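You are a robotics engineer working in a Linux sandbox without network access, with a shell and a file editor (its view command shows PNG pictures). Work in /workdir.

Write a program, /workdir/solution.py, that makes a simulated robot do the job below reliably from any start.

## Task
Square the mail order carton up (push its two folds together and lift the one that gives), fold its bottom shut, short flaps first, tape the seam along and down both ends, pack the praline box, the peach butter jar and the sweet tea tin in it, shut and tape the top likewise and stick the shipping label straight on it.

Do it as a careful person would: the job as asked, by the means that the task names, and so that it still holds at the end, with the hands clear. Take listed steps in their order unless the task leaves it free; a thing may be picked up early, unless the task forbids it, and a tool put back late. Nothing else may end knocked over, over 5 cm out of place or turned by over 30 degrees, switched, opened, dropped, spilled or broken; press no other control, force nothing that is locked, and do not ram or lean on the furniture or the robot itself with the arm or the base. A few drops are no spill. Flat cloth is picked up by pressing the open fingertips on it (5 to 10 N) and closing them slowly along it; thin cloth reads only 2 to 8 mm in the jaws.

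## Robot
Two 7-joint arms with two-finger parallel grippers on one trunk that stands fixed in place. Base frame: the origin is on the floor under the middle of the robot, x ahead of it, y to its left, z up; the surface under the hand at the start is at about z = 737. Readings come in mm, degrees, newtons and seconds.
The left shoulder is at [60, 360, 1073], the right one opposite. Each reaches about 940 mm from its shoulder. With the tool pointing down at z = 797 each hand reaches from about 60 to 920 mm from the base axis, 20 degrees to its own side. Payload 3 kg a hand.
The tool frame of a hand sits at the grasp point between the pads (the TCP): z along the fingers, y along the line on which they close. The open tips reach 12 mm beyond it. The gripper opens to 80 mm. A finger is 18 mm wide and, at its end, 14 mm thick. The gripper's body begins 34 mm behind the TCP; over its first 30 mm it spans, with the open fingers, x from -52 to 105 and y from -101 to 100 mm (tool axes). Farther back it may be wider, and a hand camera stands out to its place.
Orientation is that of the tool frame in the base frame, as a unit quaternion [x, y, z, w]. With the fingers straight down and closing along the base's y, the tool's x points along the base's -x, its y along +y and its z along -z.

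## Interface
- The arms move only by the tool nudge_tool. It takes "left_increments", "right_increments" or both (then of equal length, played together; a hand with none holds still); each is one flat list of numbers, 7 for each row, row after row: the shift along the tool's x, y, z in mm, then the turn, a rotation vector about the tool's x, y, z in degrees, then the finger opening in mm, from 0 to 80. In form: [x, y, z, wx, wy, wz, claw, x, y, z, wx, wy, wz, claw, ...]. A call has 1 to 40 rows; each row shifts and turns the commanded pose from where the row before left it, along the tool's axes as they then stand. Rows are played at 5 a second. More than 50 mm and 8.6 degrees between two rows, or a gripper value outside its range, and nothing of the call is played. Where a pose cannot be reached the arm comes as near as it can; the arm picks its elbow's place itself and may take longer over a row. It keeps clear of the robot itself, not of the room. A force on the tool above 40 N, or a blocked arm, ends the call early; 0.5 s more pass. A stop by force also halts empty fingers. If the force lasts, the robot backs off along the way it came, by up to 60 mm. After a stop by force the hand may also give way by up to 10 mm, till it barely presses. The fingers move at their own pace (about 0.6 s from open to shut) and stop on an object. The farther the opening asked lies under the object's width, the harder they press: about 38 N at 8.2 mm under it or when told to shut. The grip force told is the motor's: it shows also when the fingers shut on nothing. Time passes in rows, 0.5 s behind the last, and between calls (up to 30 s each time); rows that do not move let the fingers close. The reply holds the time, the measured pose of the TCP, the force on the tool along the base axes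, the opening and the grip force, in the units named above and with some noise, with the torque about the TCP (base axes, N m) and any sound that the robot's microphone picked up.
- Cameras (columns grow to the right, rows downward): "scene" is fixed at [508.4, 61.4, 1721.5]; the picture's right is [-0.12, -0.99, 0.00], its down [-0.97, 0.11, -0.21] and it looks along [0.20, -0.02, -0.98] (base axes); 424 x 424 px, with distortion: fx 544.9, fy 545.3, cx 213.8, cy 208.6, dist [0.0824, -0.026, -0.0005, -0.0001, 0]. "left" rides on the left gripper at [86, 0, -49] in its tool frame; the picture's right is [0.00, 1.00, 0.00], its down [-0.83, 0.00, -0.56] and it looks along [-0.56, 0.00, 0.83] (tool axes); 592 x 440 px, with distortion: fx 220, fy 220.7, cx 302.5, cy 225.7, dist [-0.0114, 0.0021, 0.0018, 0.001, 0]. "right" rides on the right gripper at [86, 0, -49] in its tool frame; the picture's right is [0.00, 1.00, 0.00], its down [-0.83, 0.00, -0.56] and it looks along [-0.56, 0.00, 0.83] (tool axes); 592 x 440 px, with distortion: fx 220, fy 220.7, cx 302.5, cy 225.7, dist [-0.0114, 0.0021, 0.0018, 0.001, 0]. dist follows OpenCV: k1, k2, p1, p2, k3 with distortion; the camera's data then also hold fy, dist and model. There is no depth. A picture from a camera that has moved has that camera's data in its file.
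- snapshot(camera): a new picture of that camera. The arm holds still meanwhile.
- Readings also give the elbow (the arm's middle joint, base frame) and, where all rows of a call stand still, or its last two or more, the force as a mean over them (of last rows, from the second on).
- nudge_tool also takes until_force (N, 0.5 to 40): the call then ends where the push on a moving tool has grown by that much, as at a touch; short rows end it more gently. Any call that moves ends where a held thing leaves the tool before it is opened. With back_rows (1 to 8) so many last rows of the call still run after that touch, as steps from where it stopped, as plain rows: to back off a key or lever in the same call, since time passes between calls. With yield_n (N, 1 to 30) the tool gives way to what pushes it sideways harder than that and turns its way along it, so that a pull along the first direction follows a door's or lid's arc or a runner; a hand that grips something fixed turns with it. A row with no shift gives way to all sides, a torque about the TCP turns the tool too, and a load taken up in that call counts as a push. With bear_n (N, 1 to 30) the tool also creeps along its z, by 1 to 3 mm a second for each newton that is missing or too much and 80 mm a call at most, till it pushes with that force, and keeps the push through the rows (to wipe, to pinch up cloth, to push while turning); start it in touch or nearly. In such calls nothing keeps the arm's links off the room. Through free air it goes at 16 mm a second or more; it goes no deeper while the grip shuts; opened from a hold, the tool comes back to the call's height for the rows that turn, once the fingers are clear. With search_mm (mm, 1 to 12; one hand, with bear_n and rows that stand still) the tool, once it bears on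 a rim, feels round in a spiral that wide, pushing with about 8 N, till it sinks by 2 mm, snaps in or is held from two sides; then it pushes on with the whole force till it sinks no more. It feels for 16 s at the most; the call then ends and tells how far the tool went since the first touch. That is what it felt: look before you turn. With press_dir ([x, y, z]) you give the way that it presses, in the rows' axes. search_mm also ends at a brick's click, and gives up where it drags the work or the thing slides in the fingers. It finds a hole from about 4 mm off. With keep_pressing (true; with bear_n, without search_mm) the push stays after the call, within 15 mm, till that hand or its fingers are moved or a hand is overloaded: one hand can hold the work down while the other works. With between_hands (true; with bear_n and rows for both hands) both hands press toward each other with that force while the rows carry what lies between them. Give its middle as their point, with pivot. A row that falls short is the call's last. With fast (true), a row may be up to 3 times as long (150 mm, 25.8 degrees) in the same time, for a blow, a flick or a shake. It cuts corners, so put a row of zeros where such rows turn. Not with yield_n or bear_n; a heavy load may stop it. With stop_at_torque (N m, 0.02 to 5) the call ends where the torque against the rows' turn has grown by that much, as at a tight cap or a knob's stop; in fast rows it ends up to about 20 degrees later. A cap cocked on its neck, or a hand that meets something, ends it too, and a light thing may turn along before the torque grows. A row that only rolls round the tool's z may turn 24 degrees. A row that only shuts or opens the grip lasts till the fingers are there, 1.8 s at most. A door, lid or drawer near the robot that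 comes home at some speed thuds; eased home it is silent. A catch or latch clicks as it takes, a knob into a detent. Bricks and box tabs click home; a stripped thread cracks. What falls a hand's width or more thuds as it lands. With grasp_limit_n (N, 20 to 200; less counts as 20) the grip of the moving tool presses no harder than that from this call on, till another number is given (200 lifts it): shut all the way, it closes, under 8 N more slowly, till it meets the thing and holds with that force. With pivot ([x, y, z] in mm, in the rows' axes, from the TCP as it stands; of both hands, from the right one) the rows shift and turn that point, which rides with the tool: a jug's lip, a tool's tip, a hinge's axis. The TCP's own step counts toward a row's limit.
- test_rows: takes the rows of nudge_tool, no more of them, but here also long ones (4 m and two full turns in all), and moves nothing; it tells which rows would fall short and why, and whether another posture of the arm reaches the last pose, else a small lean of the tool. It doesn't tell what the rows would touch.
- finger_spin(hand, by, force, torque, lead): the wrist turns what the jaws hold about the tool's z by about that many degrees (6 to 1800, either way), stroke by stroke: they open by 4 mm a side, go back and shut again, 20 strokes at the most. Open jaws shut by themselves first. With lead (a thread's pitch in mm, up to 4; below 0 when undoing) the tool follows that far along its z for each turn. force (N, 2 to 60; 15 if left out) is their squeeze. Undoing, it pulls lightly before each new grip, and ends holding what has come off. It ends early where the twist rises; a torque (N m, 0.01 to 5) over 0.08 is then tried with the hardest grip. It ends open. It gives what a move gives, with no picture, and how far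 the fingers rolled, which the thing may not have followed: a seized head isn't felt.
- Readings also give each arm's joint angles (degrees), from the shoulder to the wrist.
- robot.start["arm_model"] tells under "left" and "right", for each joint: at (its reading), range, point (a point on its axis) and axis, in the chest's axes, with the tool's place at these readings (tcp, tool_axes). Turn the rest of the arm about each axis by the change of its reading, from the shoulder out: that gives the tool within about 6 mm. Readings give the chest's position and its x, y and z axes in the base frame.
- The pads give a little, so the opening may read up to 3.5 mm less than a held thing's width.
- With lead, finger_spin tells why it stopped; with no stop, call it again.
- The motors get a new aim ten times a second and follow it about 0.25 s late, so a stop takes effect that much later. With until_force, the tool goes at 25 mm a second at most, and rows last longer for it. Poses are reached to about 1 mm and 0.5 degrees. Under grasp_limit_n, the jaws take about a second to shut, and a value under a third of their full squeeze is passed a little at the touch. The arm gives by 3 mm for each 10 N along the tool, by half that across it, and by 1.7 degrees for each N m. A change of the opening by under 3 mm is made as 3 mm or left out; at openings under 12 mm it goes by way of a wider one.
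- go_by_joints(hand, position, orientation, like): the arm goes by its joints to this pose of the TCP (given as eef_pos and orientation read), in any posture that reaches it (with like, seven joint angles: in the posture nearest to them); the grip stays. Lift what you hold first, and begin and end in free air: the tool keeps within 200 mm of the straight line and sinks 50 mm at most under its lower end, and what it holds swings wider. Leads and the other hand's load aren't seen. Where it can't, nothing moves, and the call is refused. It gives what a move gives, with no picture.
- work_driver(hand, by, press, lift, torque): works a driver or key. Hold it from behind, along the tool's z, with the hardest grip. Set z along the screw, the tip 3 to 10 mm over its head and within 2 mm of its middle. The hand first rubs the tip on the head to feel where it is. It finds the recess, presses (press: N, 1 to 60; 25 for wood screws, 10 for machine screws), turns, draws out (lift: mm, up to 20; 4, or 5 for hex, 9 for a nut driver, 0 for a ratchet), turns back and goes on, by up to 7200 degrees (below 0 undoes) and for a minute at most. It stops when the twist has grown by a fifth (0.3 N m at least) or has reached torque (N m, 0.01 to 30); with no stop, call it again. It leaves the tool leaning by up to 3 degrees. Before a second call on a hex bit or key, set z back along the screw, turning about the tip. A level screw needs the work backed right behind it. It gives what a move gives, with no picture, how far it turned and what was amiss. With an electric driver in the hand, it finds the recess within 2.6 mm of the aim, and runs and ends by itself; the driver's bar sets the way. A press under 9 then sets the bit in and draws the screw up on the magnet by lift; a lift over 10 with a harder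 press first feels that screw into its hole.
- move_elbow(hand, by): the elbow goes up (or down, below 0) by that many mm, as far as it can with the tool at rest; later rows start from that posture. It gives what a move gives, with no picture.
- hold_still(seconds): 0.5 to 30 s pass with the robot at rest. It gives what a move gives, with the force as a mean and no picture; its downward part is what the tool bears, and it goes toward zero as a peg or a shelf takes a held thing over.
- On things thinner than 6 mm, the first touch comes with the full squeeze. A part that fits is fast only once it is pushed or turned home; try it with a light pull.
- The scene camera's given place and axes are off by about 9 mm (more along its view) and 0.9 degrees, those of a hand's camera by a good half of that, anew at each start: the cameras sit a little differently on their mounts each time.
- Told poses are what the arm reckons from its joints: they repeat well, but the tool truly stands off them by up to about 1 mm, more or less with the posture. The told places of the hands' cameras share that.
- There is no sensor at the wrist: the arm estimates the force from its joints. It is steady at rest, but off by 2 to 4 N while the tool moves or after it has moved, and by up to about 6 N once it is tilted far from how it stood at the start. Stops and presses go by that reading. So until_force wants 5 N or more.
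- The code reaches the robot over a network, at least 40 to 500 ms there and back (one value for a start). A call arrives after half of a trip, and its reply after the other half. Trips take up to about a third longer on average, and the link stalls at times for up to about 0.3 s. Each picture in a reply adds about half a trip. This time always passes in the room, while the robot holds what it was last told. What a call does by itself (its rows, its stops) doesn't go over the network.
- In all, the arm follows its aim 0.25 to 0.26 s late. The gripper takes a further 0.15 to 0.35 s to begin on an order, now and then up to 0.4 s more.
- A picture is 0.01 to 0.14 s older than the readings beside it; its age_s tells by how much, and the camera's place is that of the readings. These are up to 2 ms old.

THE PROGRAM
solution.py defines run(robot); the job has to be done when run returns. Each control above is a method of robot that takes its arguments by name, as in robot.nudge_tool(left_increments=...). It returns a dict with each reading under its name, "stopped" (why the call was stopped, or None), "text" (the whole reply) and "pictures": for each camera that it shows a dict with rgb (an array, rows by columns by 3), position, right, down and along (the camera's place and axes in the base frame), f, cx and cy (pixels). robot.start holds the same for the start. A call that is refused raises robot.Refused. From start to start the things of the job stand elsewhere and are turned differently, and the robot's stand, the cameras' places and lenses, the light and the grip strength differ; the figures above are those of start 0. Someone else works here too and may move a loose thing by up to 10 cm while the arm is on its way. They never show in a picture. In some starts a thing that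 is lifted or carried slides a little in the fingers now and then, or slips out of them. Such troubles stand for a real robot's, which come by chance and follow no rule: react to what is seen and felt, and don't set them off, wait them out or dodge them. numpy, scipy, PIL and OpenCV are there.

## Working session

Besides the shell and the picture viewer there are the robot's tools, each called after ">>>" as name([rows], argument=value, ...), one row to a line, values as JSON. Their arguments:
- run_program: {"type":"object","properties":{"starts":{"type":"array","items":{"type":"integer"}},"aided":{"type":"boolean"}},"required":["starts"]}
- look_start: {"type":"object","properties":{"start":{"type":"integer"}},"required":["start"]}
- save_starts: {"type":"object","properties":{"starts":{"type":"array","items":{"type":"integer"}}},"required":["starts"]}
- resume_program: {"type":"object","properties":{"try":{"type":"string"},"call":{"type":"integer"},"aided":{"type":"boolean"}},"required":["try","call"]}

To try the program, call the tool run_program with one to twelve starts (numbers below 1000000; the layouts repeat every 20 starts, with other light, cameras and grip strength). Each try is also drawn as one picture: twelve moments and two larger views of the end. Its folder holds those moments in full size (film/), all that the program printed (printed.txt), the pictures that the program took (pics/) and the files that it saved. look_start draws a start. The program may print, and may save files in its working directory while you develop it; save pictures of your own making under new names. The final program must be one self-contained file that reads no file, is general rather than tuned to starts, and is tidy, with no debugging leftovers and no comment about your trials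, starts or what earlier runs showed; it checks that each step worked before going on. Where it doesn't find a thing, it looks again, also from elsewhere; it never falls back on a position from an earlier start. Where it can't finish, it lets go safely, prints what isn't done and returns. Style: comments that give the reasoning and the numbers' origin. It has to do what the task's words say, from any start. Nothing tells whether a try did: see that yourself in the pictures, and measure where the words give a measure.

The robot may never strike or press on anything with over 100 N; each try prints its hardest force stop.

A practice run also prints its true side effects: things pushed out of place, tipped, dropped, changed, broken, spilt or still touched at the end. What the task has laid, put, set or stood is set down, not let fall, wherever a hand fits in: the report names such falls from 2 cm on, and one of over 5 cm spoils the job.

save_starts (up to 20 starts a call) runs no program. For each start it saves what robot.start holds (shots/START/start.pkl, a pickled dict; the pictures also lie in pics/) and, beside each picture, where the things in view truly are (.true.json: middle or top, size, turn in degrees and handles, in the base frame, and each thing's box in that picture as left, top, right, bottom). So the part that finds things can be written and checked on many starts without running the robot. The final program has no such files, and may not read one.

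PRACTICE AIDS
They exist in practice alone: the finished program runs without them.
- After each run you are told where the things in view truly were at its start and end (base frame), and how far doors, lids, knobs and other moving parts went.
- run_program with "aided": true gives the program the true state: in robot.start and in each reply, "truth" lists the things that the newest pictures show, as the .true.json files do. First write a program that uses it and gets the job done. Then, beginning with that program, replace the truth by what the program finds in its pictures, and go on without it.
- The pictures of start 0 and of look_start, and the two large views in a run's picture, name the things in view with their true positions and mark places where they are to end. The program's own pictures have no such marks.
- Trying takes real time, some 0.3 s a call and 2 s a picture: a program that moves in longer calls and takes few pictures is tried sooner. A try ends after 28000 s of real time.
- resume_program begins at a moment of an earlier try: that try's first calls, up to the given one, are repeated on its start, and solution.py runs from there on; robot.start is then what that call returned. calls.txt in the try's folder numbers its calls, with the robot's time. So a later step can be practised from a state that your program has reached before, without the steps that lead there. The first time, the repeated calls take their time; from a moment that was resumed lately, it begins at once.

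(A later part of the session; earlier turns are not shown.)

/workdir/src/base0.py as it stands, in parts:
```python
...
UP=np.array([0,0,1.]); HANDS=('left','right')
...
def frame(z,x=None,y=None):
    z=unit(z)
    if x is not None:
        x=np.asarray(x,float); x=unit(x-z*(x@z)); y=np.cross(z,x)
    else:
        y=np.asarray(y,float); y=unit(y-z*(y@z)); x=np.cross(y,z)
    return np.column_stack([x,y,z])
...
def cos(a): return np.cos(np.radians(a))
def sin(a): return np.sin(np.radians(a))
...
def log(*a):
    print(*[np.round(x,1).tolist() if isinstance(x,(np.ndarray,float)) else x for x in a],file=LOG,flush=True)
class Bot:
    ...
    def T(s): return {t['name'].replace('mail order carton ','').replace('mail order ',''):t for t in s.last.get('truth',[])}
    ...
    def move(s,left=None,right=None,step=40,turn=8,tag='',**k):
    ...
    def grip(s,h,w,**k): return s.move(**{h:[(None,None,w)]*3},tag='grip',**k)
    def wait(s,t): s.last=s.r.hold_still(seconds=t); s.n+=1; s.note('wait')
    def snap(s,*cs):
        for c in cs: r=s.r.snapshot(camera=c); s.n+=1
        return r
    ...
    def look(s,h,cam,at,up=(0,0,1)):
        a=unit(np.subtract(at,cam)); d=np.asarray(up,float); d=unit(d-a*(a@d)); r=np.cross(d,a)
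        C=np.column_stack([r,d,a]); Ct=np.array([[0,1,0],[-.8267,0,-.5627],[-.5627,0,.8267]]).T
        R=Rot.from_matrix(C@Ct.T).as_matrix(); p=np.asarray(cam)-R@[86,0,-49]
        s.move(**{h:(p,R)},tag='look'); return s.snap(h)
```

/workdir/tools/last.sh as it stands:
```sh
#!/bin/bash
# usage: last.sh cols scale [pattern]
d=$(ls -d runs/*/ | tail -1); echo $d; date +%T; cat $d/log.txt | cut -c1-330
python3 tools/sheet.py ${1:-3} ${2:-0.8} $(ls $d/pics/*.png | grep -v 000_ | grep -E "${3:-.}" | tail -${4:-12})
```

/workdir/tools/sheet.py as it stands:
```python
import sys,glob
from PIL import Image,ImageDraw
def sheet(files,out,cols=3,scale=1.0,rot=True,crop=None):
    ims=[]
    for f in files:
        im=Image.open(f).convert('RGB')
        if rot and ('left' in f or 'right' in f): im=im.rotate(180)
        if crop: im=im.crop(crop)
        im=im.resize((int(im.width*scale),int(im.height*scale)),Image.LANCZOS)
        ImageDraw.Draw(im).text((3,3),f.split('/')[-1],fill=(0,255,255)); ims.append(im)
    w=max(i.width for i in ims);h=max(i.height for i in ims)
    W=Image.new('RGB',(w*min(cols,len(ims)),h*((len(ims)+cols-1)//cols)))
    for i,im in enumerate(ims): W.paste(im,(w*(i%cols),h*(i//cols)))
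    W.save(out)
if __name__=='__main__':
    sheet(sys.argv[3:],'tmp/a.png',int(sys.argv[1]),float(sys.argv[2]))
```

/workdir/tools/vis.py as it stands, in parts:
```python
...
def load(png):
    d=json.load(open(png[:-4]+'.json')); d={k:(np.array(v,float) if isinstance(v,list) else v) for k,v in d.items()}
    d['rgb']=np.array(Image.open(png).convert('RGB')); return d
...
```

>>> resume_program(try="013_start1", call=27, aided=true)

```text
start 1: the program ran to its end; ended at 245 s after 29 calls; force stops 0; side effects: mo carton front bottom is still touched; picture: runs/015_start1/film.png
truly, at the start (base frame, mm): mail order carton middle [709.0, -55.0, 744.0], turned -94.0 degrees; praline box middle [729.0, 164.0, 763.0], turned -61.0 degrees; mail order carton inside top [665.0, -52.0, 816.0], turned -94.0 degrees; peach butter jar middle [605.0, -369.0, 776.0], turned -84.0 degrees; sweet tea tin middle [617.0, 191.0, 776.0], turned -99.0 degrees; shipping label middle [832.0, 143.0, 818.0], turned -94.0 degrees; mail order carton back bottom flap middle [615.0, -189.0, 753.0], turned to 0.0 degrees (shut 90.0, open 0.0); mail order carton front bottom flap middle [623.0, -50.0, 744.0], turned to 0.0 degrees (shut 90.0, open 0.0); mail order carton back wall middle [701.0, -195.0, 753.0], turned to 178.0 degrees (shut 90.0, open 0.0); label feeder middle [863.0, 141.0, 780.0], turned -94.0 degrees; mail order carton left bottom flap middle [629.0, -20.0, 751.0], turned to 0.0 degrees (shut 90.0, open 0.0); mail order carton left wall middle [711.0, -25.0, 751.0], turned to 2.0 degrees (shut 90.0, open 0.0); mail order carton left top flap middle [794.0, -30.0, 751.0], turned to 0.0 degrees (shut 90.0, open 0.0); mail order carton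 back top flap middle [787.0, -200.0, 753.0], turned to 0.0 degrees (shut 90.0, open 0.0)
truly, at the end (base frame, mm): praline box middle [729.0, 164.0, 763.0], turned -61.0 degrees; mail order carton inside top [605.0, -45.0, 816.0], turned -93.0 degrees; peach butter jar middle [605.0, -369.0, 776.0], turned -84.0 degrees; sweet tea tin middle [603.0, 195.0, 776.0], turned -100.0 degrees; shipping label middle [832.0, 143.0, 818.0], turned -94.0 degrees; mail order carton front bottom flap middle [563.0, -43.0, 744.0], turned to -0.2 degrees (shut 90.0, open 0.0); mail order carton right wall middle [643.0, -171.0, 812.0], turned to 71.1 degrees (shut 90.0, open 0.0); mail order carton left bottom flap middle [571.0, 36.0, 813.0], turned to -0.0 degrees (shut 90.0, open 0.0); mail order carton right bottom flap middle [561.0, -167.0, 812.0], turned to -0.0 degrees (shut 90.0, open 0.0); mail order carton right top flap middle [726.0, -175.0, 812.0], turned to -0.0 degrees (shut 90.0, open 0.0); mail order carton back bottom flap middle [561.0, -88.0, 881.0], turned to 0.0 degrees (shut 90.0, open 0.0); mail order carton left wall middle [654.0, 32.0, 813.0], turned to 71.1 degrees (shut 90.0, open 0.0); mail order carton back wall middle [647.0, -92.0, 881.0], turned to 108.9 degrees (shut 90.0, open 0.0); mail order carton back top flap middle [734.0, -97.0, 880.0], turned to 0.0 degrees (shut 90.0, open 0.0); mail order carton front top flap middle [736.0, -51.0, 744.0], turned to 0.1 degrees (shut 90.0, open 0.0); mail order carton left top flap middle [736.0, 28.0, 813.0], turned to -0.0 degrees (shut 90.0, open 0.0)
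truly, parts that move: mail order carton back bottom flap turns from 90 (shut) to 0 (open) degrees: 0 at the start, 0 to 0 on the way, 0 at the end; mail order carton front bottom flap turns from 90 (shut) to 0 (open) degrees: 0 at the start, -0.3 to 0 on the way, -0.2 at the end; mail order carton back wall turns from 90 (shut) to 0 (open) degrees: 178 at the start, 62.1 to 178 on the way, 108.9 at the end; mail order carton left bottom flap turns from 90 (shut) to 0 (open) degrees: 0 at the start, 0 to 0 on the way, -0 at the end; mail order carton left wall turns from 90 (shut) to 0 (open) degrees: 2 at the start, 2 to 117.9 on the way, 71.1 at the end; mail order carton left top flap turns from 90 (shut) to 0 (open) degrees: 0 at the start, 0 to 0 on the way, -0 at the end; mail order carton back top flap turns from 90 (shut) to 0 (open) degrees: 0 at the start, 0 to 0 on the way, 0 at the end; mail order carton right wall turns from 90 (shut) to 0 (open) degrees: 64.1 at the start, 54.8 to 117.9 on the way, 71.1 at the end
```

```bash
cd /workdir && tools/last.sh 3 0.8 | sed 's/ b\[.*//; s/l: e.*r: e/r: e/'
```

```text
runs/015_start1/
22:31:46
#1 arc90 t56.6 r: e[0.4,0.1,-0.6] F[-1,-5,-2] w24.3 wall 89/91
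#2 wait t87.3 r: e[0.3,0.1,-0.6] F[-2,-5,-2] w24.3 wall 89/91
#3 arc75 t88.8 r: e[0.3,0.1,-0.4] F[0,0,1] w24.3 wall 74/106
#4 arc60 t90.3 r: e[-0.2,0.1,-0.7] F[-1,-1,0] w24.3 wall 59/121
#5 arc45 t91.8 r: e[-0.3,0.4,-0.7] F[0,-1,2] w24.3 wall 55/125
#6 arc115 t96.1 r: e[0.2,-0.3,-0.2] F[-1,-4,-1] w24.3 wall 118/62
#7 wait t106.8 r: e[0.2,-0.4,-0.1] F[-1,-5,0] w24.3 wall 118/62
#8 arc100 t108.3 r: e[0.5,-0.2,-0.1] F[0,0,-1] w24.3 wall 101/79
#9 arc85 t109.8 r: e[-0.2,-0.6,-0.4] F[1,1,1] w24.3 wall 84/96
#10 arc70 t111.3 r: e[-0.2,-0.2,-0.4] F[0,0,0] w24.3 wall 71/109
#11 arc55 t112.8 r: e[0.3,0.2,-0.3] F[0,-1,1] w24.3 wall 71/109
#12 arc115 t116.7 r: e[-0.1,-0.1,-0.2] F[-2,-3,1] w24.6 wall 118/62
#13 wait t147.4 r: e[-0.1,-0.2,-0.1] F[-2,-4,1] w24.3 wall 118/62
#14 wait t178.1 r: e[-0.1,-0.2,-0.1] F[-2,-4,1] w24.3 wall 118/62
#15 arc100 t179.6 r: e[0.2,0.1,-0.2] F[1,-2,1] w24.3 wall 101/79
#16 arc85 t181.1 r: e[0.1,-0.2,-0.9] F[0,0,0] w24.3 wall 84/96
#17 arc70 t182.6 r: e[0.0,0.1,-0.6] F[0,1,1] w24.3 wall 71/109
#18 arc55 t184.2 r: e[0.1,-0.7,-1.0] F[-1,0,0] w24.3 wall 71/109
#19 wait t214.9 r: e[-0.0,-0.5,-0.8] F[-1,0,0] w24.3 wall 71/109
#20 arc115 t218.8 r: e[-0.1,-0.4,-0.8] F[0,-4,1] w24.6 wall 118/62
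#21 arc60 t222.3 r: e[-0.6,-0.3,-0.7] F[-2,1,0] w24.3 wall 71/109
#22 arc115 t225.8 r: e[-0.4,-0.3,-0.3] F[0,-3,1] w24.6 wall 118/62
#23 arc60 t229.3 r: e[-0.0,-0.6,0.2] F[0,0,1] w24.3 wall 71/109
#24 arc115 t232.8 r: e[0.0,-0.3,-0.2] F[-2,-2,0] w24.3 wall 118/62
#25 arc60 t236.3 r: e[-0.6,-0.6,-0.3] F[1,0,0] w24.3 wall 71/109
#26 arc115 t239.8 r: e[0.1,-0.3,-0.2] F[0,-4,-1] w24.3 wall 118/62
#27 arc60 t243.3 r: e[-0.3,-0.5,-0.4] F[1,1,0] w24.3 wall 71/109
#28 arc50 t244.6 r: e[-0.4,-0.6,-0.2] F[0,-1,1] w24.3 wall 71/109
```

```bash
cd /workdir && cat > exp/e11.py <<'E'
def run(robot):
    b=Bot(robot)
    c=np.array([649,-50,743.]); u=np.array([cos(-94),sin(-94),0]); v=np.cross(UP,u)
    P=lambda a,bb,z:c+a*u+bb*v+z*UP
    side=np.array([-8.7,0,12.])
    def Rr(q,lean=0):
        R=frame(-UP*cos(lean)-u*sin(lean),x=u); return (q-R@side,R,24)
    b.move(right=[Rr(P(103+140*cos(t),0,140*sin(t)-14)) for t in(70,75,80,85,90)])
    b.move(right=(b.cmd['right'][0]+110*u,None),left=(b.cmd['left'][0]+110*u,None),step=15); c=c+110*u
    arc=lambda t:Rr(P(100+125*cos(t)+3.5*sin(t),0,3.5+125*sin(t)-3.5*cos(t)))
    cur=90
    for e in (130,-2,70,130,-8,70,140,-8,70,145,-8,70):
        if e<0: b.wait(-e); continue
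        b.move(right=[arc(t) for t in np.linspace(cur,e,int(abs(e-cur)/5)+2)[1:]],tag=f'arc{e}'); cur=e
        if e==70 and b.T()['left wall']['now']>87: break
    b.snap('left','right','scene')
E
cat src/base0.py exp/e11.py > solution.py
```

```text
(no output)
```

>>> resume_program(try="013_start1", call=27, aided=true)

```text
start 1: the program ran to its end; ended at 100 s after 14 calls; force stops 0; side effects: mo carton front bottom is still touched; picture: runs/016_start1/film.png
truly, at the start (base frame, mm): mail order carton middle [709.0, -55.0, 744.0], turned -94.0 degrees; praline box middle [729.0, 164.0, 763.0], turned -61.0 degrees; mail order carton inside top [665.0, -52.0, 816.0], turned -94.0 degrees; peach butter jar middle [605.0, -369.0, 776.0], turned -84.0 degrees; sweet tea tin middle [617.0, 191.0, 776.0], turned -99.0 degrees; shipping label middle [832.0, 143.0, 818.0], turned -94.0 degrees; mail order carton back bottom flap middle [615.0, -189.0, 753.0], turned to 0.0 degrees (shut 90.0, open 0.0); mail order carton front bottom flap middle [623.0, -50.0, 744.0], turned to 0.0 degrees (shut 90.0, open 0.0); mail order carton back wall middle [701.0, -195.0, 753.0], turned to 178.0 degrees (shut 90.0, open 0.0); label feeder middle [863.0, 141.0, 780.0], turned -94.0 degrees; mail order carton left bottom flap middle [629.0, -20.0, 751.0], turned to 0.0 degrees (shut 90.0, open 0.0); mail order carton left wall middle [711.0, -25.0, 751.0], turned to 2.0 degrees (shut 90.0, open 0.0); mail order carton left top flap middle [794.0, -30.0, 751.0], turned to 0.0 degrees (shut 90.0, open 0.0); mail order carton back top flap middle [787.0, -200.0, 753.0], turned to 0.0 degrees (shut 90.0, open 0.0)
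truly, at the end (base frame, mm): praline box middle [729.0, 164.0, 763.0], turned -61.0 degrees; mail order carton inside top [598.0, -152.0, 816.0], turned -91.0 degrees; peach butter jar middle [605.0, -369.0, 776.0], turned -84.0 degrees; sweet tea tin middle [603.0, 195.0, 776.0], turned -100.0 degrees; shipping label middle [832.0, 143.0, 818.0], turned -94.0 degrees; mail order carton front bottom flap middle [556.0, -151.0, 744.0], turned to -0.2 degrees (shut 90.0, open 0.0); mail order carton right wall middle [641.0, -252.0, 816.0], turned to 92.0 degrees (shut 90.0, open 0.0); mail order carton right bottom flap middle [558.0, -251.0, 816.0], turned to -0.0 degrees (shut 90.0, open 0.0); mail order carton right top flap middle [723.0, -253.0, 816.0], turned to -0.0 degrees (shut 90.0, open 0.0); mail order carton left bottom flap middle [561.0, -47.0, 816.0], turned to 0.0 degrees (shut 90.0, open 0.0); mail order carton back bottom flap middle [556.0, -146.0, 888.0], turned to 0.0 degrees (shut 90.0, open 0.0); mail order carton back wall middle [642.0, -147.0, 888.0], turned to 88.0 degrees (shut 90.0, open 0.0); mail order carton left wall middle [644.0, -48.0, 816.0], turned to 92.0 degrees (shut 90.0, open 0.0); mail order carton back top flap middle [729.0, -149.0, 888.0], turned to 0.0 degrees (shut 90.0, open 0.0); red tape gun middle [739.0, -444.0, 772.0], turned 6.0 degrees; mail order carton left top flap middle [726.0, -49.0, 816.0], turned to 0.0 degrees (shut 90.0, open 0.0)
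truly, parts that move: mail order carton back bottom flap turns from 90 (shut) to 0 (open) degrees: 0 at the start, 0 to 0 on the way, 0 at the end; mail order carton front bottom flap turns from 90 (shut) to 0 (open) degrees: 0 at the start, -0.4 to 0 on the way, -0.2 at the end; mail order carton back wall turns from 90 (shut) to 0 (open) degrees: 178 at the start, 45 to 178 on the way, 88 at the end; mail order carton left bottom flap turns from 90 (shut) to 0 (open) degrees: 0 at the start, 0 to 0 on the way, 0 at the end; mail order carton left wall turns from 90 (shut) to 0 (open) degrees: 2 at the start, 2 to 135 on the way, 92 at the end; mail order carton left top flap turns from 90 (shut) to 0 (open) degrees: 0 at the start, 0 to 0 on the way, 0 at the end; mail order carton back top flap turns from 90 (shut) to 0 (open) degrees: 0 at the start, 0 to 0 on the way, 0 at the end; mail order carton right wall turns from 90 (shut) to 0 (open) degrees: 64.1 at the start, 64.1 to 135 on the way, 92 at the end
```

```bash
cd /workdir && tools/last.sh 3 0.8 | sed 's/ b\[.*ton/ /; s/l: e.*r: e/r: e/'
```

```text
runs/016_start1/
22:34:34
#1  t56.2 r: e[0.3,-0.5,-0.7] F[-2,-4,0] w24.6 wall 89/91 b[0 -0 -0 0] t[0 -0 0 0] 
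#2  t58.5 r: e[-0.6,-0.7,-0.5] F[0,-1,0] w24.3 wall 88/92 b[0 -0 -0 0] t[0 -0 0 0] 
#3 arc130 t61.0 r: e[0.0,-0.6,-0.4] F[-1,-3,2] w24.3 wall 128/52 b[0 -0 -0 0] t[0 -0 0 0] 
#4 wait t63.7 r: e[-0.1,-0.6,-0.4] F[0,-3,1] w24.3 wall 128/52 b[0 -0 -0 0] t[0 -0 0 0] 
#5 arc70 t67.0 r: e[-0.3,0.1,-0.4] F[0,1,0] w24.3 wall 78/102 b[0 -0 -0 0] t[? -0 0 0] 
#6 arc130 t70.3 r: e[0.0,0.1,-0.8] F[0,-3,2] w24.3 wall 128/52 b[0 -0 -0 0] t[0 -0 0 0] 
#7 wait t79.2 r: e[0.0,-0.3,-0.4] F[0,-3,2] w24.3 wall 128/52 b[0 -0 -0 0] t[0 -0 0 0] 
#8 arc70 t82.5 r: e[-0.1,-0.4,-0.9] F[-1,0,2] w24.3 wall 83/97 b[0 -0 -0 0] t[? -0 0 0] 
#9 arc140 t86.2 r: e[0.9,-2.5,4.9] F[-2,-9,12] w24.6 wall 135/45 b[0 -0 -0 0] t[0 -0 0 0] 
#10 wait t94.9 r: e[0.9,-2.2,4.9] F[-2,-9,12] w24.6 wall 135/45 b[0 -0 -0 0] t[0 -0 0 0] 
#11 arc70 t98.6 r: e[0.2,-0.5,-0.4] F[-3,0,-1] w24.3 wall 92/88 b[0 -0 -0 0] t[? -0 0 0] 
```

```bash
cd /workdir && cat > exp/e12.py <<'E'
def run(robot):
    b=Bot(robot)
    p,R=b.cmd['right']; b.move(right=[(p+60*UP,R),((560,-380,1050),R,0)])
    p,R=b.cmd['left']; v=R[:,2].copy(); u=R[:,0].copy()
    ex=np.array([1,0,0.]); ey=np.cross(UP,ex); c=np.array([680,-70,743.]); H=171
    B=lambda x,y,z:c+x*ex+y*ey+z*UP
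    RD=frame(-UP,x=-ex)
    b.move(left=[(p+60*UP,R),(p+200*UP+30*v,frame(v-UP,x=u)),(B(-70,0,H+61+50),frame(-UP,x=u))],step=20,turn=6); b.snap('scene')
    b.move(left=(B(0,72,H+61+50),RD),turn=6); b.snap('scene')
    b.move(left=(B(0,72,H+61+5),RD),step=6)
    b.move(left=(B(0,72,H+61),RD),step=2)
    def LF(a):
        d=UP*cos(a)-ey*sin(a); return (B(0,70,H)+61*d+2*(ey*cos(a)+UP*sin(a)),frame(-d,x=-ex))
    b.move(left=[LF(a) for a in np.linspace(0,-60,11)[1:]],tag='lean')
    b.look('right',B(-200,-250,330),B(0,0,130))
    RR=frame(-UP,x=-ey)
    def FF(out,dist,h,a,r=50,half=14):
        d=UP*cos(a)-out*sin(a); n=out*cos(a)+UP*sin(a)
        return (B(0,0,h)+dist*out+r*d+(3.5+half*abs(cos(a)))*n+12*UP,RR,0)
    def SP(out,dist,h,a,r=50,half=9):
        d=UP*cos(a)-out*sin(a); n=out*cos(a)+UP*sin(a)
        return (B(0,0,h)+dist*out+r*d-(half*abs(cos(a)))*n+12*UP,RR,0)
    b.move(right=[(B(0,-40,H+130),RR,0),SP(-ey,70,H,25)])
    b.move(right=[SP(-ey,70,H,a) for a in np.linspace(25,-90,16)],tag='spread'); b.wait(3)
    b.move(right=[SP(-ey,70,H,a) for a in np.linspace(-90,0,8)]+[(B(0,-40,H+110),RR),(B(135,0,H+110),RR)],tag='free'); b.snap('right','left')
    b.move(right=[FF(ex,100,H-3.5,a) for a in np.linspace(-20,90,16)],tag='far',step=15)
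    b.move(right=[FF(ex,100,H-3.5,a) for a in np.linspace(90,110,4)],tag='far')
    b.snap('right','left')
E
cat src/base0.py exp/e12.py > solution.py; python3 tools/mock.py 016_start1 14; tail -3 runs/016_start1/calls.txt | cut -c1-100
```

```text
39 98.8 s snapshot
40 99.1 s snapshot
41 99.4 s snapshotTraceback (most recent call last):
  File "/workdir/tools/mock.py", line 64, in <module>
    t=calls[int(sys.argv[2])]; st=[r for g,r in H if r['time_s']<=t+.06][-1]
                                  ~~~~~~~~~~~~~~~~~~~~~~~~~~~~~~~~~~~~~~^^^^
IndexError: list index out of range
```

```bash
cd /workdir && V=1 python3 tools/mock.py 016_start1 41
```

```text
1  [58, 62, 2, 96, -123, 79, -110] [10, -7, -12, 130, -2, 57, -87] 
2  [-10, 57, 76, 81, -55, 84, -209] [10, -7, -12, 130, -2, 57, -87] 
4  [-31, 81, 95, 77, -79, 105, -209] [10, -7, -12, 130, -2, 57, -87] {'left MOCK short': 'row 14 187mm 104deg'}
6  [-33, 81, 91, 81, -79, 98, -209] [10, -7, -12, 130, -2, 57, -87] {'left MOCK short': 'row 7 179mm 103deg'}
7  [-32, 96, 106, 81, -96, 110, -209] [10, -7, -12, 130, -2, 57, -87] {'left MOCK short': 'row 2 190mm 103deg'}
8 lean [-51, 99, 92, 110, -78, 39, -209] [10, -7, -12, 130, -2, 57, -87] {'left MOCK short': 'row 9 70mm 94deg'}
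9 look [-51, 99, 92, 110, -78, 39, -209] [15, -16, -4, 143, 24, 37, -58] 
11  [-51, 99, 92, 110, -78, 39, -209] [20, 26, 2, 97, -1, 56, -68] 
12 spread [-51, 99, 92, 110, -78, 39, -209] [15, 26, 0, 105, 0, 49, -75] 
13 wait [-51, 99, 92, 110, -78, 39, -209] [15, 26, 0, 105, 0, 49, -75] 
14 free [-51, 99, 92, 110, -78, 39, -209] [21, 74, 0, 27, 0, 100, -69] {'right MOCK short': 'row 13 183mm 22deg'}
17 far [-51, 99, 92, 110, -78, 39, -209] [23, 41, 0, 80, 0, 59, -66] {'right MOCK short': 'row 5 33mm 4deg'}
18 far [-51, 99, 92, 110, -78, 39, -209] [23, 42, 0, 80, 0, 58, -66] 
mock done 34
```

```bash
cd /workdir && python3 - <<'E'
s=open('exp/e12.py').read()
a=s.index("    b.move(left=[(p+60*UP,R)"); e=s.index("    b.move(left=(B(0,72,H+61+5)")
s=s[:a]+"""    b.grip('left',30); R2=frame(v,x=-u); p2=p+143*UP-5*u
    b.move(left=[(p-60*v,R),(p2-60*v,frame(v,x=UP)),(p2-60*v,R2),(p2+4*v,R2)]); b.grip('left',0)
    b.move(left=[(p2+60*UP,R2),(B(0,72,H+61+70),RD)],step=20,turn=6); b.snap('scene')
"""+s[e:]
s=s.replace('61','57')
s=s.replace("""+12*UP,RR,0)
    def SP""","""-12*RF[:,2],RF,0)
    def SP""").replace("RR=frame(-UP,x=-ey)","RR=frame(-UP,x=-ey); RF=frame(-UP+.3*ex,x=-ey)").replace("(B(135,0,H+110),RR)","(B(125,0,H+100),RF)").replace("linspace(-20,90","linspace(-12,90")
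open('exp/e12.py','w').write(s)
E
cat src/base0.py exp/e12.py > solution.py; V=1 python3 tools/mock.py 016_start1 41; python3 -c "
import pickle;s=pickle.load(open('shots/0/start.pkl','rb'));print(s['arm_model']['left']['range'])"
```

```text
1  [58, 62, 2, 96, -123, 79, -110] [10, -7, -12, 130, -2, 57, -87] 
2 grip [60, 61, 1, 96, -122, 79, -109] [10, -7, -12, 130, -2, 57, -87] 
3  [53, 41, 7, 110, -123, 77, 63] [10, -7, -12, 130, -2, 57, -87] 
4 grip [54, 41, 6, 110, -123, 76, 64] [10, -7, -12, 130, -2, 57, -87] 
5  [19, 33, 14, 77, -8, 71, 34] [10, -7, -12, 130, -2, 57, -87] 
7  [22, 35, 10, 82, -7, 63, 34] [10, -7, -12, 130, -2, 57, -87] 
8  [23, 36, 10, 82, -6, 62, 33] [10, -7, -12, 130, -2, 57, -87] 
9 lean [-14, 37, 36, 104, 58, 45, -30] [10, -7, -12, 130, -2, 57, -87] 
10 look [-14, 37, 36, 104, 58, 45, -30] [15, -16, -4, 143, 24, 37, -58] 
12  [-14, 37, 36, 104, 58, 45, -30] [20, 26, 2, 97, -1, 56, -68] 
13 spread [-14, 37, 36, 104, 58, 45, -30] [15, 26, 0, 105, 0, 49, -75] 
14 wait [-14, 37, 36, 104, 58, 45, -30] [15, 26, 0, 105, 0, 49, -75] 
15 free [-14, 37, 36, 104, 58, 45, -30] [23, 42, -1, 70, -7, 53, -64] 
18 far [-14, 37, 36, 104, 58, 45, -30] [26, 34, -2, 97, -10, 34, -58] 
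19 far [-14, 37, 36, 104, 58, 45, -30] [26, 35, -2, 97, -11, 33, -57] 
mock done 41
[[-164.0, 164.0], [-99.0, 99.0], [-164.0, 164.0], [6.0, 174.0], [-164.0, 164.0], [-33.0, 179.0], [-209.0, 119.0]]
```

>>> resume_program(try="016_start1", call=41, aided=true)

```text
start 1: the program crashed; ended at 146 s after 18 calls; force stops 0; side effects: none; picture: runs/017_start1/film.png
truly, at the start (base frame, mm): mail order carton middle [709.0, -55.0, 744.0], turned -94.0 degrees; praline box middle [729.0, 164.0, 763.0], turned -61.0 degrees; mail order carton inside top [665.0, -52.0, 816.0], turned -94.0 degrees; peach butter jar middle [605.0, -369.0, 776.0], turned -84.0 degrees; sweet tea tin middle [617.0, 191.0, 776.0], turned -99.0 degrees; shipping label middle [832.0, 143.0, 818.0], turned -94.0 degrees; mail order carton back bottom flap middle [615.0, -189.0, 753.0], turned to 0.0 degrees (shut 90.0, open 0.0); mail order carton front bottom flap middle [623.0, -50.0, 744.0], turned to 0.0 degrees (shut 90.0, open 0.0); mail order carton back wall middle [701.0, -195.0, 753.0], turned to 178.0 degrees (shut 90.0, open 0.0); label feeder middle [863.0, 141.0, 780.0], turned -94.0 degrees; mail order carton left bottom flap middle [629.0, -20.0, 751.0], turned to 0.0 degrees (shut 90.0, open 0.0); mail order carton left wall middle [711.0, -25.0, 751.0], turned to 2.0 degrees (shut 90.0, open 0.0); mail order carton left top flap middle [794.0, -30.0, 751.0], turned to 0.0 degrees (shut 90.0, open 0.0); mail order carton back top flap middle [787.0, -200.0, 753.0], turned to 0.0 degrees (shut 90.0, open 0.0)
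truly, at the end (base frame, mm): mail order carton middle [681.0, -106.0, 881.0], turned 28.0 degrees; praline box middle [729.0, 164.0, 763.0], turned -61.0 degrees; mail order carton inside top [660.0, -66.0, 809.0], turned 28.0 degrees; peach butter jar middle [605.0, -369.0, 776.0], turned -84.0 degrees; sweet tea tin middle [603.0, 195.0, 776.0], turned -100.0 degrees; shipping label middle [832.0, 143.0, 818.0], turned -94.0 degrees; mail order carton front bottom flap middle [640.0, -30.0, 882.0], turned to -0.9 degrees (shut 90.0, open 0.0); mail order carton front top flap middle [721.0, -182.0, 880.0], turned to 1.5 degrees (shut 90.0, open 0.0); mail order carton right bottom flap middle [751.0, 25.0, 814.0], turned to -1.5 degrees (shut 90.0, open 0.0); mail order carton right wall middle [790.0, -48.0, 813.0], turned to 71.9 degrees (shut 90.0, open 0.0); mail order carton right top flap middle [828.0, -120.0, 813.0], turned to -0.0 degrees (shut 90.0, open 0.0); mail order carton back bottom flap middle [679.0, -10.0, 753.0], turned to 13.7 degrees (shut 90.0, open 0.0); mail order carton left wall middle [610.0, -144.0, 812.0], turned to 71.9 degrees (shut 90.0, open 0.0); mail order carton back wall middle [719.0, -85.0, 744.0], turned to 108.1 degrees (shut 90.0, open 0.0); mail order carton left bottom flap middle [570.0, -71.0, 812.0], turned to -1.4 degrees (shut 90.0, open 0.0); mail order carton left top flap middle [649.0, -216.0, 812.0], turned to -0.0 degrees (shut 90.0, open 0.0)
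truly, parts that move: mail order carton back bottom flap turns from 90 (shut) to 0 (open) degrees: 0 at the start, -11.6 to 13.7 on the way, 13.7 at the end; mail order carton front bottom flap turns from 90 (shut) to 0 (open) degrees: 0 at the start, -0.9 to 1.1 on the way, -0.9 at the end; mail order carton back wall turns from 90 (shut) to 0 (open) degrees: 178 at the start, 45 to 178 on the way, 108.1 at the end; mail order carton left bottom flap turns from 90 (shut) to 0 (open) degrees: 0 at the start, -1.4 to 0 on the way, -1.4 at the end; mail order carton left wall turns from 90 (shut) to 0 (open) degrees: 2 at the start, 2 to 135 on the way, 71.9 at the end; mail order carton left top flap turns from 90 (shut) to 0 (open) degrees: 0 at the start, 0 to 0 on the way, -0 at the end; mail order carton back top flap turns from 90 (shut) to 0 (open) degrees: 0 at the start, -1.1 to 1.2 on the way, 1.2 at the end; mail order carton right wall turns from 90 (shut) to 0 (open) degrees: 64.1 at the start, 45.7 to 135 on the way, 71.9 at the end
Traceback (most recent call last):
  File "solution.py", line 106, in run
    b.move(right=[FF(ex,100,H-3.5,a) for a in np.linspace(-12,90,16)],tag='far',step=15)
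    ~~~~~~^^^^^^^^^^^^^^^^^^^^^^^^^^^^^^^^^^^^^^^^^^^^^^^^^^^^^^^^^^^^^^^^^^^^^^^^^^^^^^
  File "solution.py", line 62, in move
    if s.last['stopped'] and 'until_force' not in k: raise RuntimeError(s.last['stopped'])
                                                     ^^^^^^^^^^^^^^^^^^^^^^^^^^^^^^^^^^^^^
RuntimeError: stopped in row 16 (left hand): the held thing left the tool; the commanded pose is now the measured one
```

```bash
cd /workdir && tools/last.sh 3 0.9
```

```text
runs/017_start1/
22:39:32
#1  t101.4 l: e[-0.4,-0.2,0.0] F[-2,1,3] w3.5 r: e[-0.5,0.2,-0.4] F[1,-1,-1] w0.0 wall 92/88 b[0 -0 -0 0] t[0 -0 ? 0] 
#2 grip t103.9 l: e[-0.4,-0.2,0.0] F[-3,-1,-1] w30.4 r: e[0.0,0.6,-0.4] F[0,-2,0] w0.0 wall 92/88 b[0 -0 -0 0] t[0 -0 ? 0] 
#3  t110.2 l: e[-0.9,-0.4,-0.8] F[-4,-2,0] w30.4 r: e[-0.1,0.6,-0.3] F[0,-2,0] w0.0 wall 92/88 b[0 -0 -0 0] t[0 -0 ? 0] 
#4 grip t112.2 l: e[-0.8,-0.3,0.1] F[-3,-2,3] w3.5 r: e[-0.1,0.6,-0.4] F[0,-2,0] w0.0 wall 92/88 b[0 -0 0 1] t[0 -0 ? 0] 
#5  t118.0 l: e[0.0,-0.8,-0.7] F[1,0,0] w3.5 r: e[-0.2,0.5,-0.3] F[0,-1,0] w0.0 wall 88/92 b[-0 -0 0 -2] t[-0 -0 ? 0] 
#7  t121.2 l: e[-0.7,-1.5,1.3] F[-2,2,3] w3.5 r: e[-0.4,0.6,-0.3] F[0,-1,0] w0.0 wall 87/93 b[-0 -0 0 -0] t[-0 -0 1 -0] ton [667,-143,868] y0 t90 
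#8  t122.5 l: e[-0.6,-2.0,6.1] F[-5,3,12] w3.5 r: e[-0.7,0.5,-0.1] F[0,-1,0] w0.0 wall 87/93 b[-0 -0 0 -0] t[-0 -0 1 -0] ton [667,-143,868] y0 t90 
#9 lean t125.2 l: e[-0.1,-1.5,-0.4] F[-3,1,1] w3.5 r: e[-0.3,0.5,-0.4] F[-1,-2,1] w0.0 wall 86/94 b[-0 -0 0 -3] t[0 -0 1 -1] ton [671,-124,1001] y0 t146 
#10 look t127.2 l: e[0.1,-1.5,-1.0] F[-3,1,-1] w3.5 r: e[-0.4,0.0,-0.5] F[-1,-3,0] w0.0 wall 86/94 b[-0 -0 0 -3] t[0 -0 1 -1] ton [671,-123,1001] y0 t146 
#12  t130.0 l: e[0.3,-0.7,-1.4] F[-2,4,-2] w4.2 r: e[-0.3,0.7,-1.1] F[0,0,2] w0.0 wall 46/134 b[-0 -0 1 -7] t[0 -0 1 -1] ton [583,-106,950] y0 t138 
#13 spread t133.9 l: e[0.4,-0.8,-1.4] F[-2,3,-1] w3.5 r: e[-0.8,0.0,-1.0] F[-1,-2,2] w0.0 wall 63/117 b[-0 -0 1 -12] t[0 -0 1 -1] ton [615,-125,965] y0 t136 
#14 wait t137.6 l: e[0.3,-0.9,-1.6] F[-2,2,-1] w3.8 r: e[-0.8,-0.1,-1.3] F[-1,-2,2] w0.0 wall 63/117 b[-0 -0 1 -12] t[0 -0 1 -1] ton [615,-125,965] y0 t136 
#15 free t141.1 l: e[-0.4,2.3,-4.3] F[-6,8,-9] w7.7 r: e[1.1,-3.0,3.4] F[0,-7,6] w0.0 wall 97/83 b[-0 -1 1 8] t[-0 -0 1 -1] ton [737,-101,995] y13 t149 
#18 far t145.7 l: e[-0.3,-1.8,-0.9] F[-3,2,0] w0.0 r: e[6.7,0.1,21.8] F[-2,-1,1] w0.0 wall 72/108 b[-1 -2 -1 14] t[-0 -0 2 1] ton [681,-106,881] y28 t180 {'stopped': 'row 16 (left hand): the held thing left'}
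```

View /workdir/tmp/a.png

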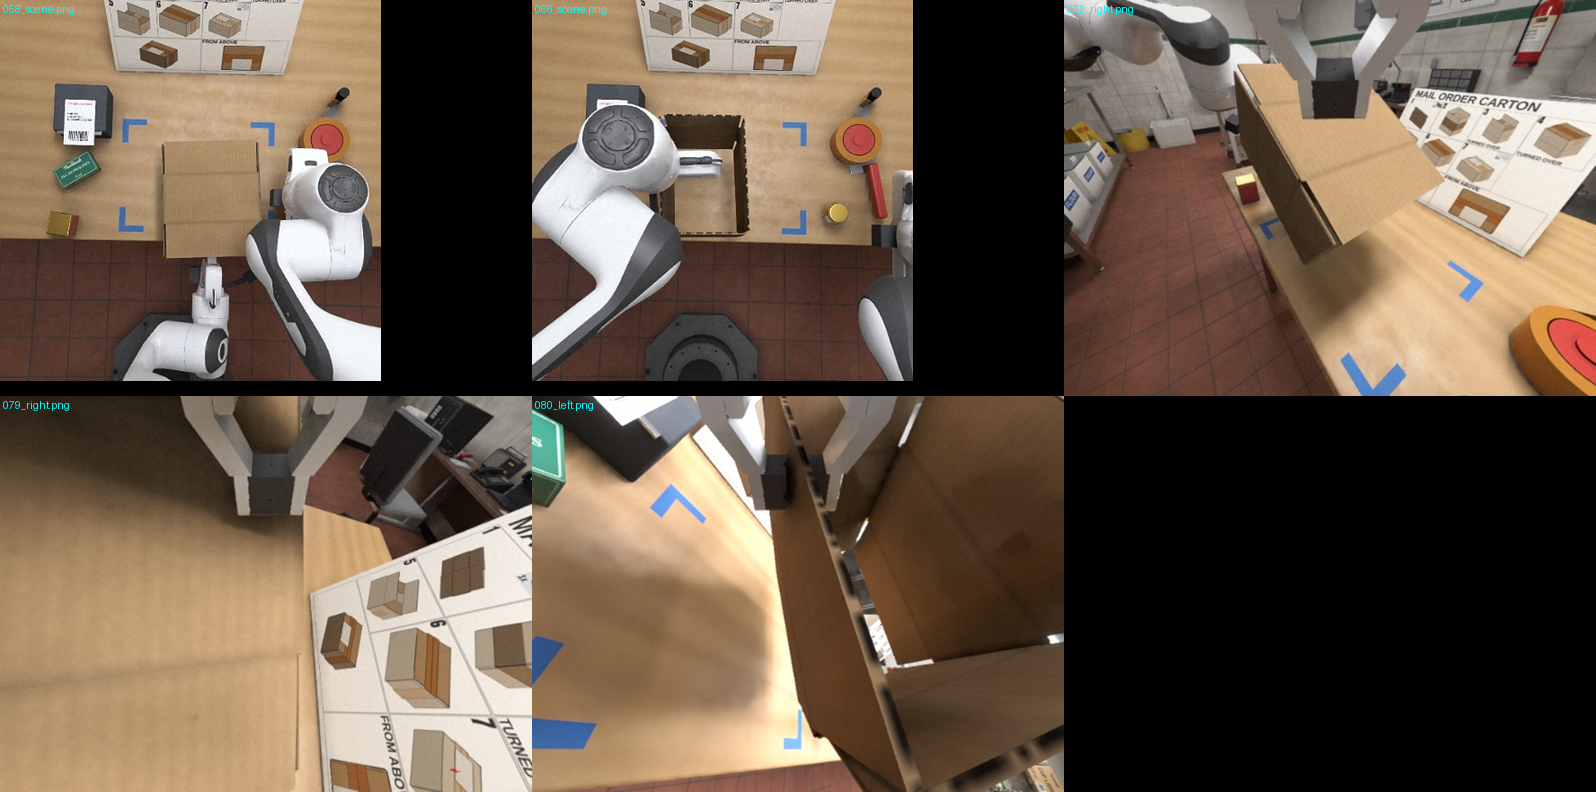

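```bash
cd /workdir && sed -n 46,50p runs/017_start1/calls.txt | cut -c1-80; cat > exp/e13.py <<'E'
def run(robot):
    b=Bot(robot); b.g['right']=0
    ex=np.array([1,0,0.]); ey=np.cross(UP,ex); c=np.array([671,-71,743.]); H=171
    B=lambda x,y,z:c+x*ex+y*ey+z*UP
    RR=frame(-UP*cos(15)+ey*sin(15),x=-ey); RV=frame(-UP,x=-ey)
    def SP(a,r=52,half=9,out=-ey):
        d=UP*cos(a)-out*sin(a); n=out*cos(a)+UP*sin(a); l=np.interp(a,[-60,0],[0,15]); R=frame(-UP*cos(l)+ey*sin(l),x=-ey)
        return (B(-60,0,H)+70*out+r*d-R@[9,0,12],R,0)
    p=SP(10)[0]
    b.move(right=[(p+60*UP-150*ey,RR,0),(p+45*UP-20*ey,RR,0)]); b.move(right=[(p+30*UP,RR),SP(10)],step=10); b.snap('right')
    for k,t in b.T().items():
        if 'flap' in k: log(k,t['centre'],t['pivot'])
    cur=10
    for e in (-5,-10,-20,-3,5,-30,-45,-3,5,-60,-3,0,-75,-90,-4,-10):
        if e in(-3,-4): b.wait(-e); continue
        b.move(right=[SP(a) for a in np.linspace(cur,e,int(abs(e-cur)/7)+2)[1:]],tag=f'sp{e}'); cur=e
    b.snap('right')
E
cat src/base0.py exp/e13.py > solution.py
```

```text
46 118.0 s nudge_tool
47 118.2 s snapshot
48 121.2 s nudge_tool
49 122.5 s nudge_tool
50 125.2 s nudge_tool
```

>>> resume_program(try="017_start1", call=49, aided=true)

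```text
start 1: the program ran to its end; ended at 166 s after 20 calls; force stops 0; side effects: mo carton back bottom is still touched; picture: runs/018_start1/film.png
truly, at the start (base frame, mm): mail order carton middle [709.0, -55.0, 744.0], turned -94.0 degrees; praline box middle [729.0, 164.0, 763.0], turned -61.0 degrees; mail order carton inside top [665.0, -52.0, 816.0], turned -94.0 degrees; peach butter jar middle [605.0, -369.0, 776.0], turned -84.0 degrees; sweet tea tin middle [617.0, 191.0, 776.0], turned -99.0 degrees; shipping label middle [832.0, 143.0, 818.0], turned -94.0 degrees; mail order carton back bottom flap middle [615.0, -189.0, 753.0], turned to 0.0 degrees (shut 90.0, open 0.0); mail order carton front bottom flap middle [623.0, -50.0, 744.0], turned to 0.0 degrees (shut 90.0, open 0.0); mail order carton back wall middle [701.0, -195.0, 753.0], turned to 178.0 degrees (shut 90.0, open 0.0); label feeder middle [863.0, 141.0, 780.0], turned -94.0 degrees; mail order carton left bottom flap middle [629.0, -20.0, 751.0], turned to 0.0 degrees (shut 90.0, open 0.0); mail order carton left wall middle [711.0, -25.0, 751.0], turned to 2.0 degrees (shut 90.0, open 0.0); mail order carton left top flap middle [794.0, -30.0, 751.0], turned to 0.0 degrees (shut 90.0, open 0.0); mail order carton back top flap middle [787.0, -200.0, 753.0], turned to 0.0 degrees (shut 90.0, open 0.0)
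truly, at the end (base frame, mm): mail order carton middle [662.0, -143.0, 864.0], turned 0.0 degrees; mail order carton inside top [663.0, -71.0, 909.0], turned 0.0 degrees; peach butter jar middle [605.0, -369.0, 776.0], turned -84.0 degrees; sweet tea tin middle [603.0, 195.0, 776.0], turned -100.0 degrees; shipping label middle [832.0, 143.0, 818.0], turned -94.0 degrees; mail order carton back bottom flap middle [679.0, 0.0, 950.0], turned to -0.4 degrees (shut 90.0, open 0.0); mail order carton front bottom flap middle [662.0, -171.0, 937.0], turned to -51.8 degrees (shut 90.0, open 0.0); mail order carton left bottom flap middle [569.0, -71.0, 947.0], turned to 0.0 degrees (shut 90.0, open 0.0); mail order carton back wall middle [679.0, 0.0, 864.0], turned to 96.8 degrees (shut 90.0, open 0.0); mail order carton right bottom flap middle [773.0, -72.0, 947.0], turned to -0.0 degrees (shut 90.0, open 0.0); mail order carton left wall middle [569.0, -71.0, 864.0], turned to 83.2 degrees (shut 90.0, open 0.0); mail order carton right wall middle [773.0, -72.0, 864.0], turned to 83.2 degrees (shut 90.0, open 0.0); mail order carton back top flap middle [679.0, -1.0, 778.0], turned to 1.1 degrees (shut 90.0, open 0.0); mail order carton front top flap middle [662.0, -142.0, 778.0], turned to 1.4 degrees (shut 90.0, open 0.0); mail order carton left top flap middle [569.0, -71.0, 782.0], turned to 0.0 degrees (shut 90.0, open 0.0); mail order carton right top flap middle [773.0, -72.0, 782.0], turned to -0.0 degrees (shut 90.0, open 0.0)
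truly, parts that move: mail order carton back bottom flap turns from 90 (shut) to 0 (open) degrees: 0 at the start, -3.2 to 0.6 on the way, -0.4 at the end; mail order carton front bottom flap turns from 90 (shut) to 0 (open) degrees: 0 at the start, -91.2 to 0.1 on the way, -51.8 at the end; mail order carton back wall turns from 90 (shut) to 0 (open) degrees: 178 at the start, 88 to 178 on the way, 96.8 at the end; mail order carton left bottom flap turns from 90 (shut) to 0 (open) degrees: 0 at the start, 0 to 0 on the way, 0 at the end; mail order carton left wall turns from 90 (shut) to 0 (open) degrees: 2 at the start, 2 to 92 on the way, 83.2 at the end; mail order carton left top flap turns from 90 (shut) to 0 (open) degrees: 0 at the start, 0 to 0 on the way, 0 at the end; mail order carton back top flap turns from 90 (shut) to 0 (open) degrees: 0 at the start, -0.6 to 1.1 on the way, 1.1 at the end; mail order carton right wall turns from 90 (shut) to 0 (open) degrees: 92 at the start, 81.4 to 92 on the way, 83.2 at the end
```

```bash
cd /workdir && tools/last.sh 3 0.9
```

```text
runs/018_start1/
22:43:00
#1  t124.6 l: e[0.0,-0.4,-0.3] F[-5,2,12] w3.5 r: e[-1.1,0.4,0.2] F[0,-3,0] w0.0 wall 86/94 b[0 -0 0 -0] t[0 -0 ? -0] 
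#2  t126.6 l: e[0.0,-0.3,-0.3] F[-5,2,13] w3.5 r: e[-0.5,-0.0,-0.6] F[-1,0,0] w0.0 wall 86/94 b[0 -0 0 -0] t[0 -0 ? -0] 
back bottom flap [678.0, 0.0, 954.0] [677.0, 0.0, 918.0]
front bottom flap [669.0, -144.0, 954.0] [668.0, -144.0, 918.0]
left bottom flap [572.0, -72.0, 954.0] [570.0, -72.0, 919.0]
right bottom flap [775.0, -72.0, 946.0] [774.0, -72.0, 910.0]
back top flap [671.0, 0.0, 782.0] [673.0, 0.0, 817.0]
left top flap [565.0, -71.0, 789.0] [567.0, -72.0, 825.0]
right top flap [769.0, -72.0, 781.0] [770.0, -72.0, 817.0]
#4 sp-5 t128.2 l: e[0.1,-1.5,-0.6] F[-3,0,11] w3.5 r: e[-1.3,0.6,-0.3] F[0,3,1] w0.0 wall 85/95 b[0 -0 -6 -1] t[0 -0 1 -0] ton [666,-145,868] y1 t90 
#5 sp-10 t129.1 l: e[0.1,-1.6,-0.6] F[-3,-1,11] w3.5 r: e[-0.8,1.0,-0.2] F[-2,3,2] w0.0 wall 85/95 b[0 -0 -9 -1] t[0 -0 1 -0] ton [666,-145,868] y1 t90 
#6 sp-20 t130.2 l: e[-0.3,-2.6,-0.8] F[-3,-1,9] w3.5 r: e[-1.2,1.5,0.5] F[-1,7,2] w0.0 wall 84/96 b[0 -0 -12 -2] t[0 -0 2 -0] ton [666,-147,867] y2 t90 
#7 wait t133.9 l: e[-0.4,-2.6,-0.9] F[-3,-1,9] w3.5 r: e[-1.2,1.4,0.4] F[-1,7,2] w0.0 wall 84/96 b[0 -0 -12 -2] t[0 -0 2 -0] ton [666,-147,867] y2 t90 
#8 sp5 t135.4 l: e[0.2,-0.5,-1.7] F[-2,0,9] w3.5 r: e[-1.1,-0.6,-0.7] F[0,-2,1] w0.0 wall 86/94 b[0 -0 -2 -1] t[0 -0 2 -0] ton [666,-144,867] y0 t90 
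#9 sp-30 t137.3 l: e[-0.5,-3.3,-4.2] F[0,-5,5] w3.8 r: e[-1.5,3.2,0.2] F[-1,7,3] w0.0 wall 81/99 b[0 -0 -17 -3] t[0 -0 2 -1] ton [665,-149,864] y3 t90 
#10 sp-45 t138.6 l: e[-0.5,-3.2,-4.2] F[0,-5,4] w3.8 r: e[-0.8,3.0,1.4] F[-2,5,3] w0.0 wall 81/99 b[0 -0 -34 -3] t[0 -0 2 -0] ton [665,-149,864] y3 t90 
#11 wait t142.3 l: e[-0.5,-3.0,-4.2] F[0,-5,5] w3.8 r: e[-1.3,2.3,1.3] F[-2,5,4] w0.0 wall 81/99 b[0 -0 -34 -3] t[0 -0 2 -0] ton [665,-149,864] y3 t90 
#12 sp5 t144.6 l: e[0.5,-0.1,-4.2] F[0,-1,6] w3.5 r: e[-0.9,0.5,-1.2] F[-1,-1,0] w0.0 wall 83/97 b[0 -0 -17 -0] t[0 -0 1 1] ton [663,-143,864] y0 t90 
#13 sp-60 t147.3 l: e[-0.2,-1.6,-4.3] F[0,-3,5] w3.5 r: e[-0.9,1.3,1.7] F[-1,4,5] w0.0 wall 83/97 b[0 -0 -57 -2] t[0 -0 3 -0] ton [663,-146,864] y0 t90 
#14 wait t151.0 l: e[-0.2,-1.6,-4.3] F[0,-3,5] w3.5 r: e[-0.9,1.2,1.5] F[-1,4,4] w0.0 wall 83/97 b[0 -0 -57 -2] t[0 -0 3 -0] ton [663,-146,864] y0 t90 
#15 sp0 t153.5 l: e[-0.1,-0.3,-4.2] F[-2,-1,5] w3.5 r: e[-1.0,-0.2,-0.6] F[0,-4,0] w0.0 wall 83/97 b[0 -0 -30 -0] t[0 -0 2 1] ton [662,-143,864] y0 t90 
#16 sp-75 t156.4 l: e[0.0,-0.4,-4.2] F[-2,-1,5] w3.5 r: e[-0.3,0.4,1.3] F[1,0,6] w0.0 wall 83/97 b[0 -0 -75 -1] t[0 -0 2 1] ton [662,-143,864] y0 t90 
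#17 sp-90 t157.8 l: e[0.0,-0.3,-4.2] F[-1,-2,4] w3.5 r: e[-0.4,0.2,1.9] F[-2,-1,9] w0.0 wall 83/97 b[0 -0 -91 -1] t[0 -0 1 1] ton [662,-143,864] y0 t90 
#18 wait t162.5 l: e[0.1,-0.2,-4.2] F[-1,-1,4] w3.5 r: e[-0.3,0.2,1.6] F[-1,0,8] w0.0 wall 83/97 b[0 -0 -91 -1] t[0 -0 1 1] ton [662,-143,864] y0 t90 
#19 sp-10 t165.6 l: e[0.1,-0.2,-4.2] F[-1,-1,5] w3.5 r: e[-1.1,-0.6,-1.2] F[-2,-4,0] w0.0 wall 83/97 b[0 -0 -52 -0] t[0 -0 1 1] ton [662,-143,864] y0 t90 
```

```bash
cd /workdir && tail -1 runs/018_start1/calls.txt | cut -c1-80; cat > exp/e14.py <<'E'
def run(robot):
    b=Bot(robot); b.g['right']=0
    ex=np.array([1,0,0.]); ey=np.cross(UP,ex); c=np.array([671,-71,743.]); H=171
    B=lambda x,y,z:c+x*ex+y*ey+z*UP
    b.grip('left',20); b.move(left=(b.cmd['left'][0]+70*ex+5*UP,None)); b.grip('left',0); b.move(left=(b.cmd['left'][0]-5*UP,None))
    R=frame(-UP,x=-ex)
    def FF(out,dist,h,a,r=45,half=9):
        d=UP*cos(a)-out*sin(a); n=out*cos(a)+UP*sin(a)
        return (B(-4,-42,h)+dist*out+r*d+(3.5+half*abs(cos(a)))*n+12*UP,R,0)
    F=lambda a:FF(-ex,100,H-3.5,a,np.interp(a,[90,130],[50,35]))
    b.move(right=[(B(-60,-90,H+110),None),(B(-135,-45,H+110),R),F(-15)],step=15)
    cur=-15
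    for e in (30,60,90,100,110,120,130,-4,40):
        if e in(-3,-4): b.wait(-e); b.snap('right','left'); continue
        if e>90 and b.F('right')[2]>14: continue
        b.move(right=[F(a) for a in np.linspace(cur,e,int(abs(e-cur)/6)+2)[1:]],tag=f'f{e}'); cur=e
    b.snap('right','left')
    for k,t in b.T().items():
        if 'flap' in k: log(k,t['centre'],t['pivot'])
E
cat src/base0.py exp/e14.py > solution.py
```

```text
69 165.8 s snapshot
```

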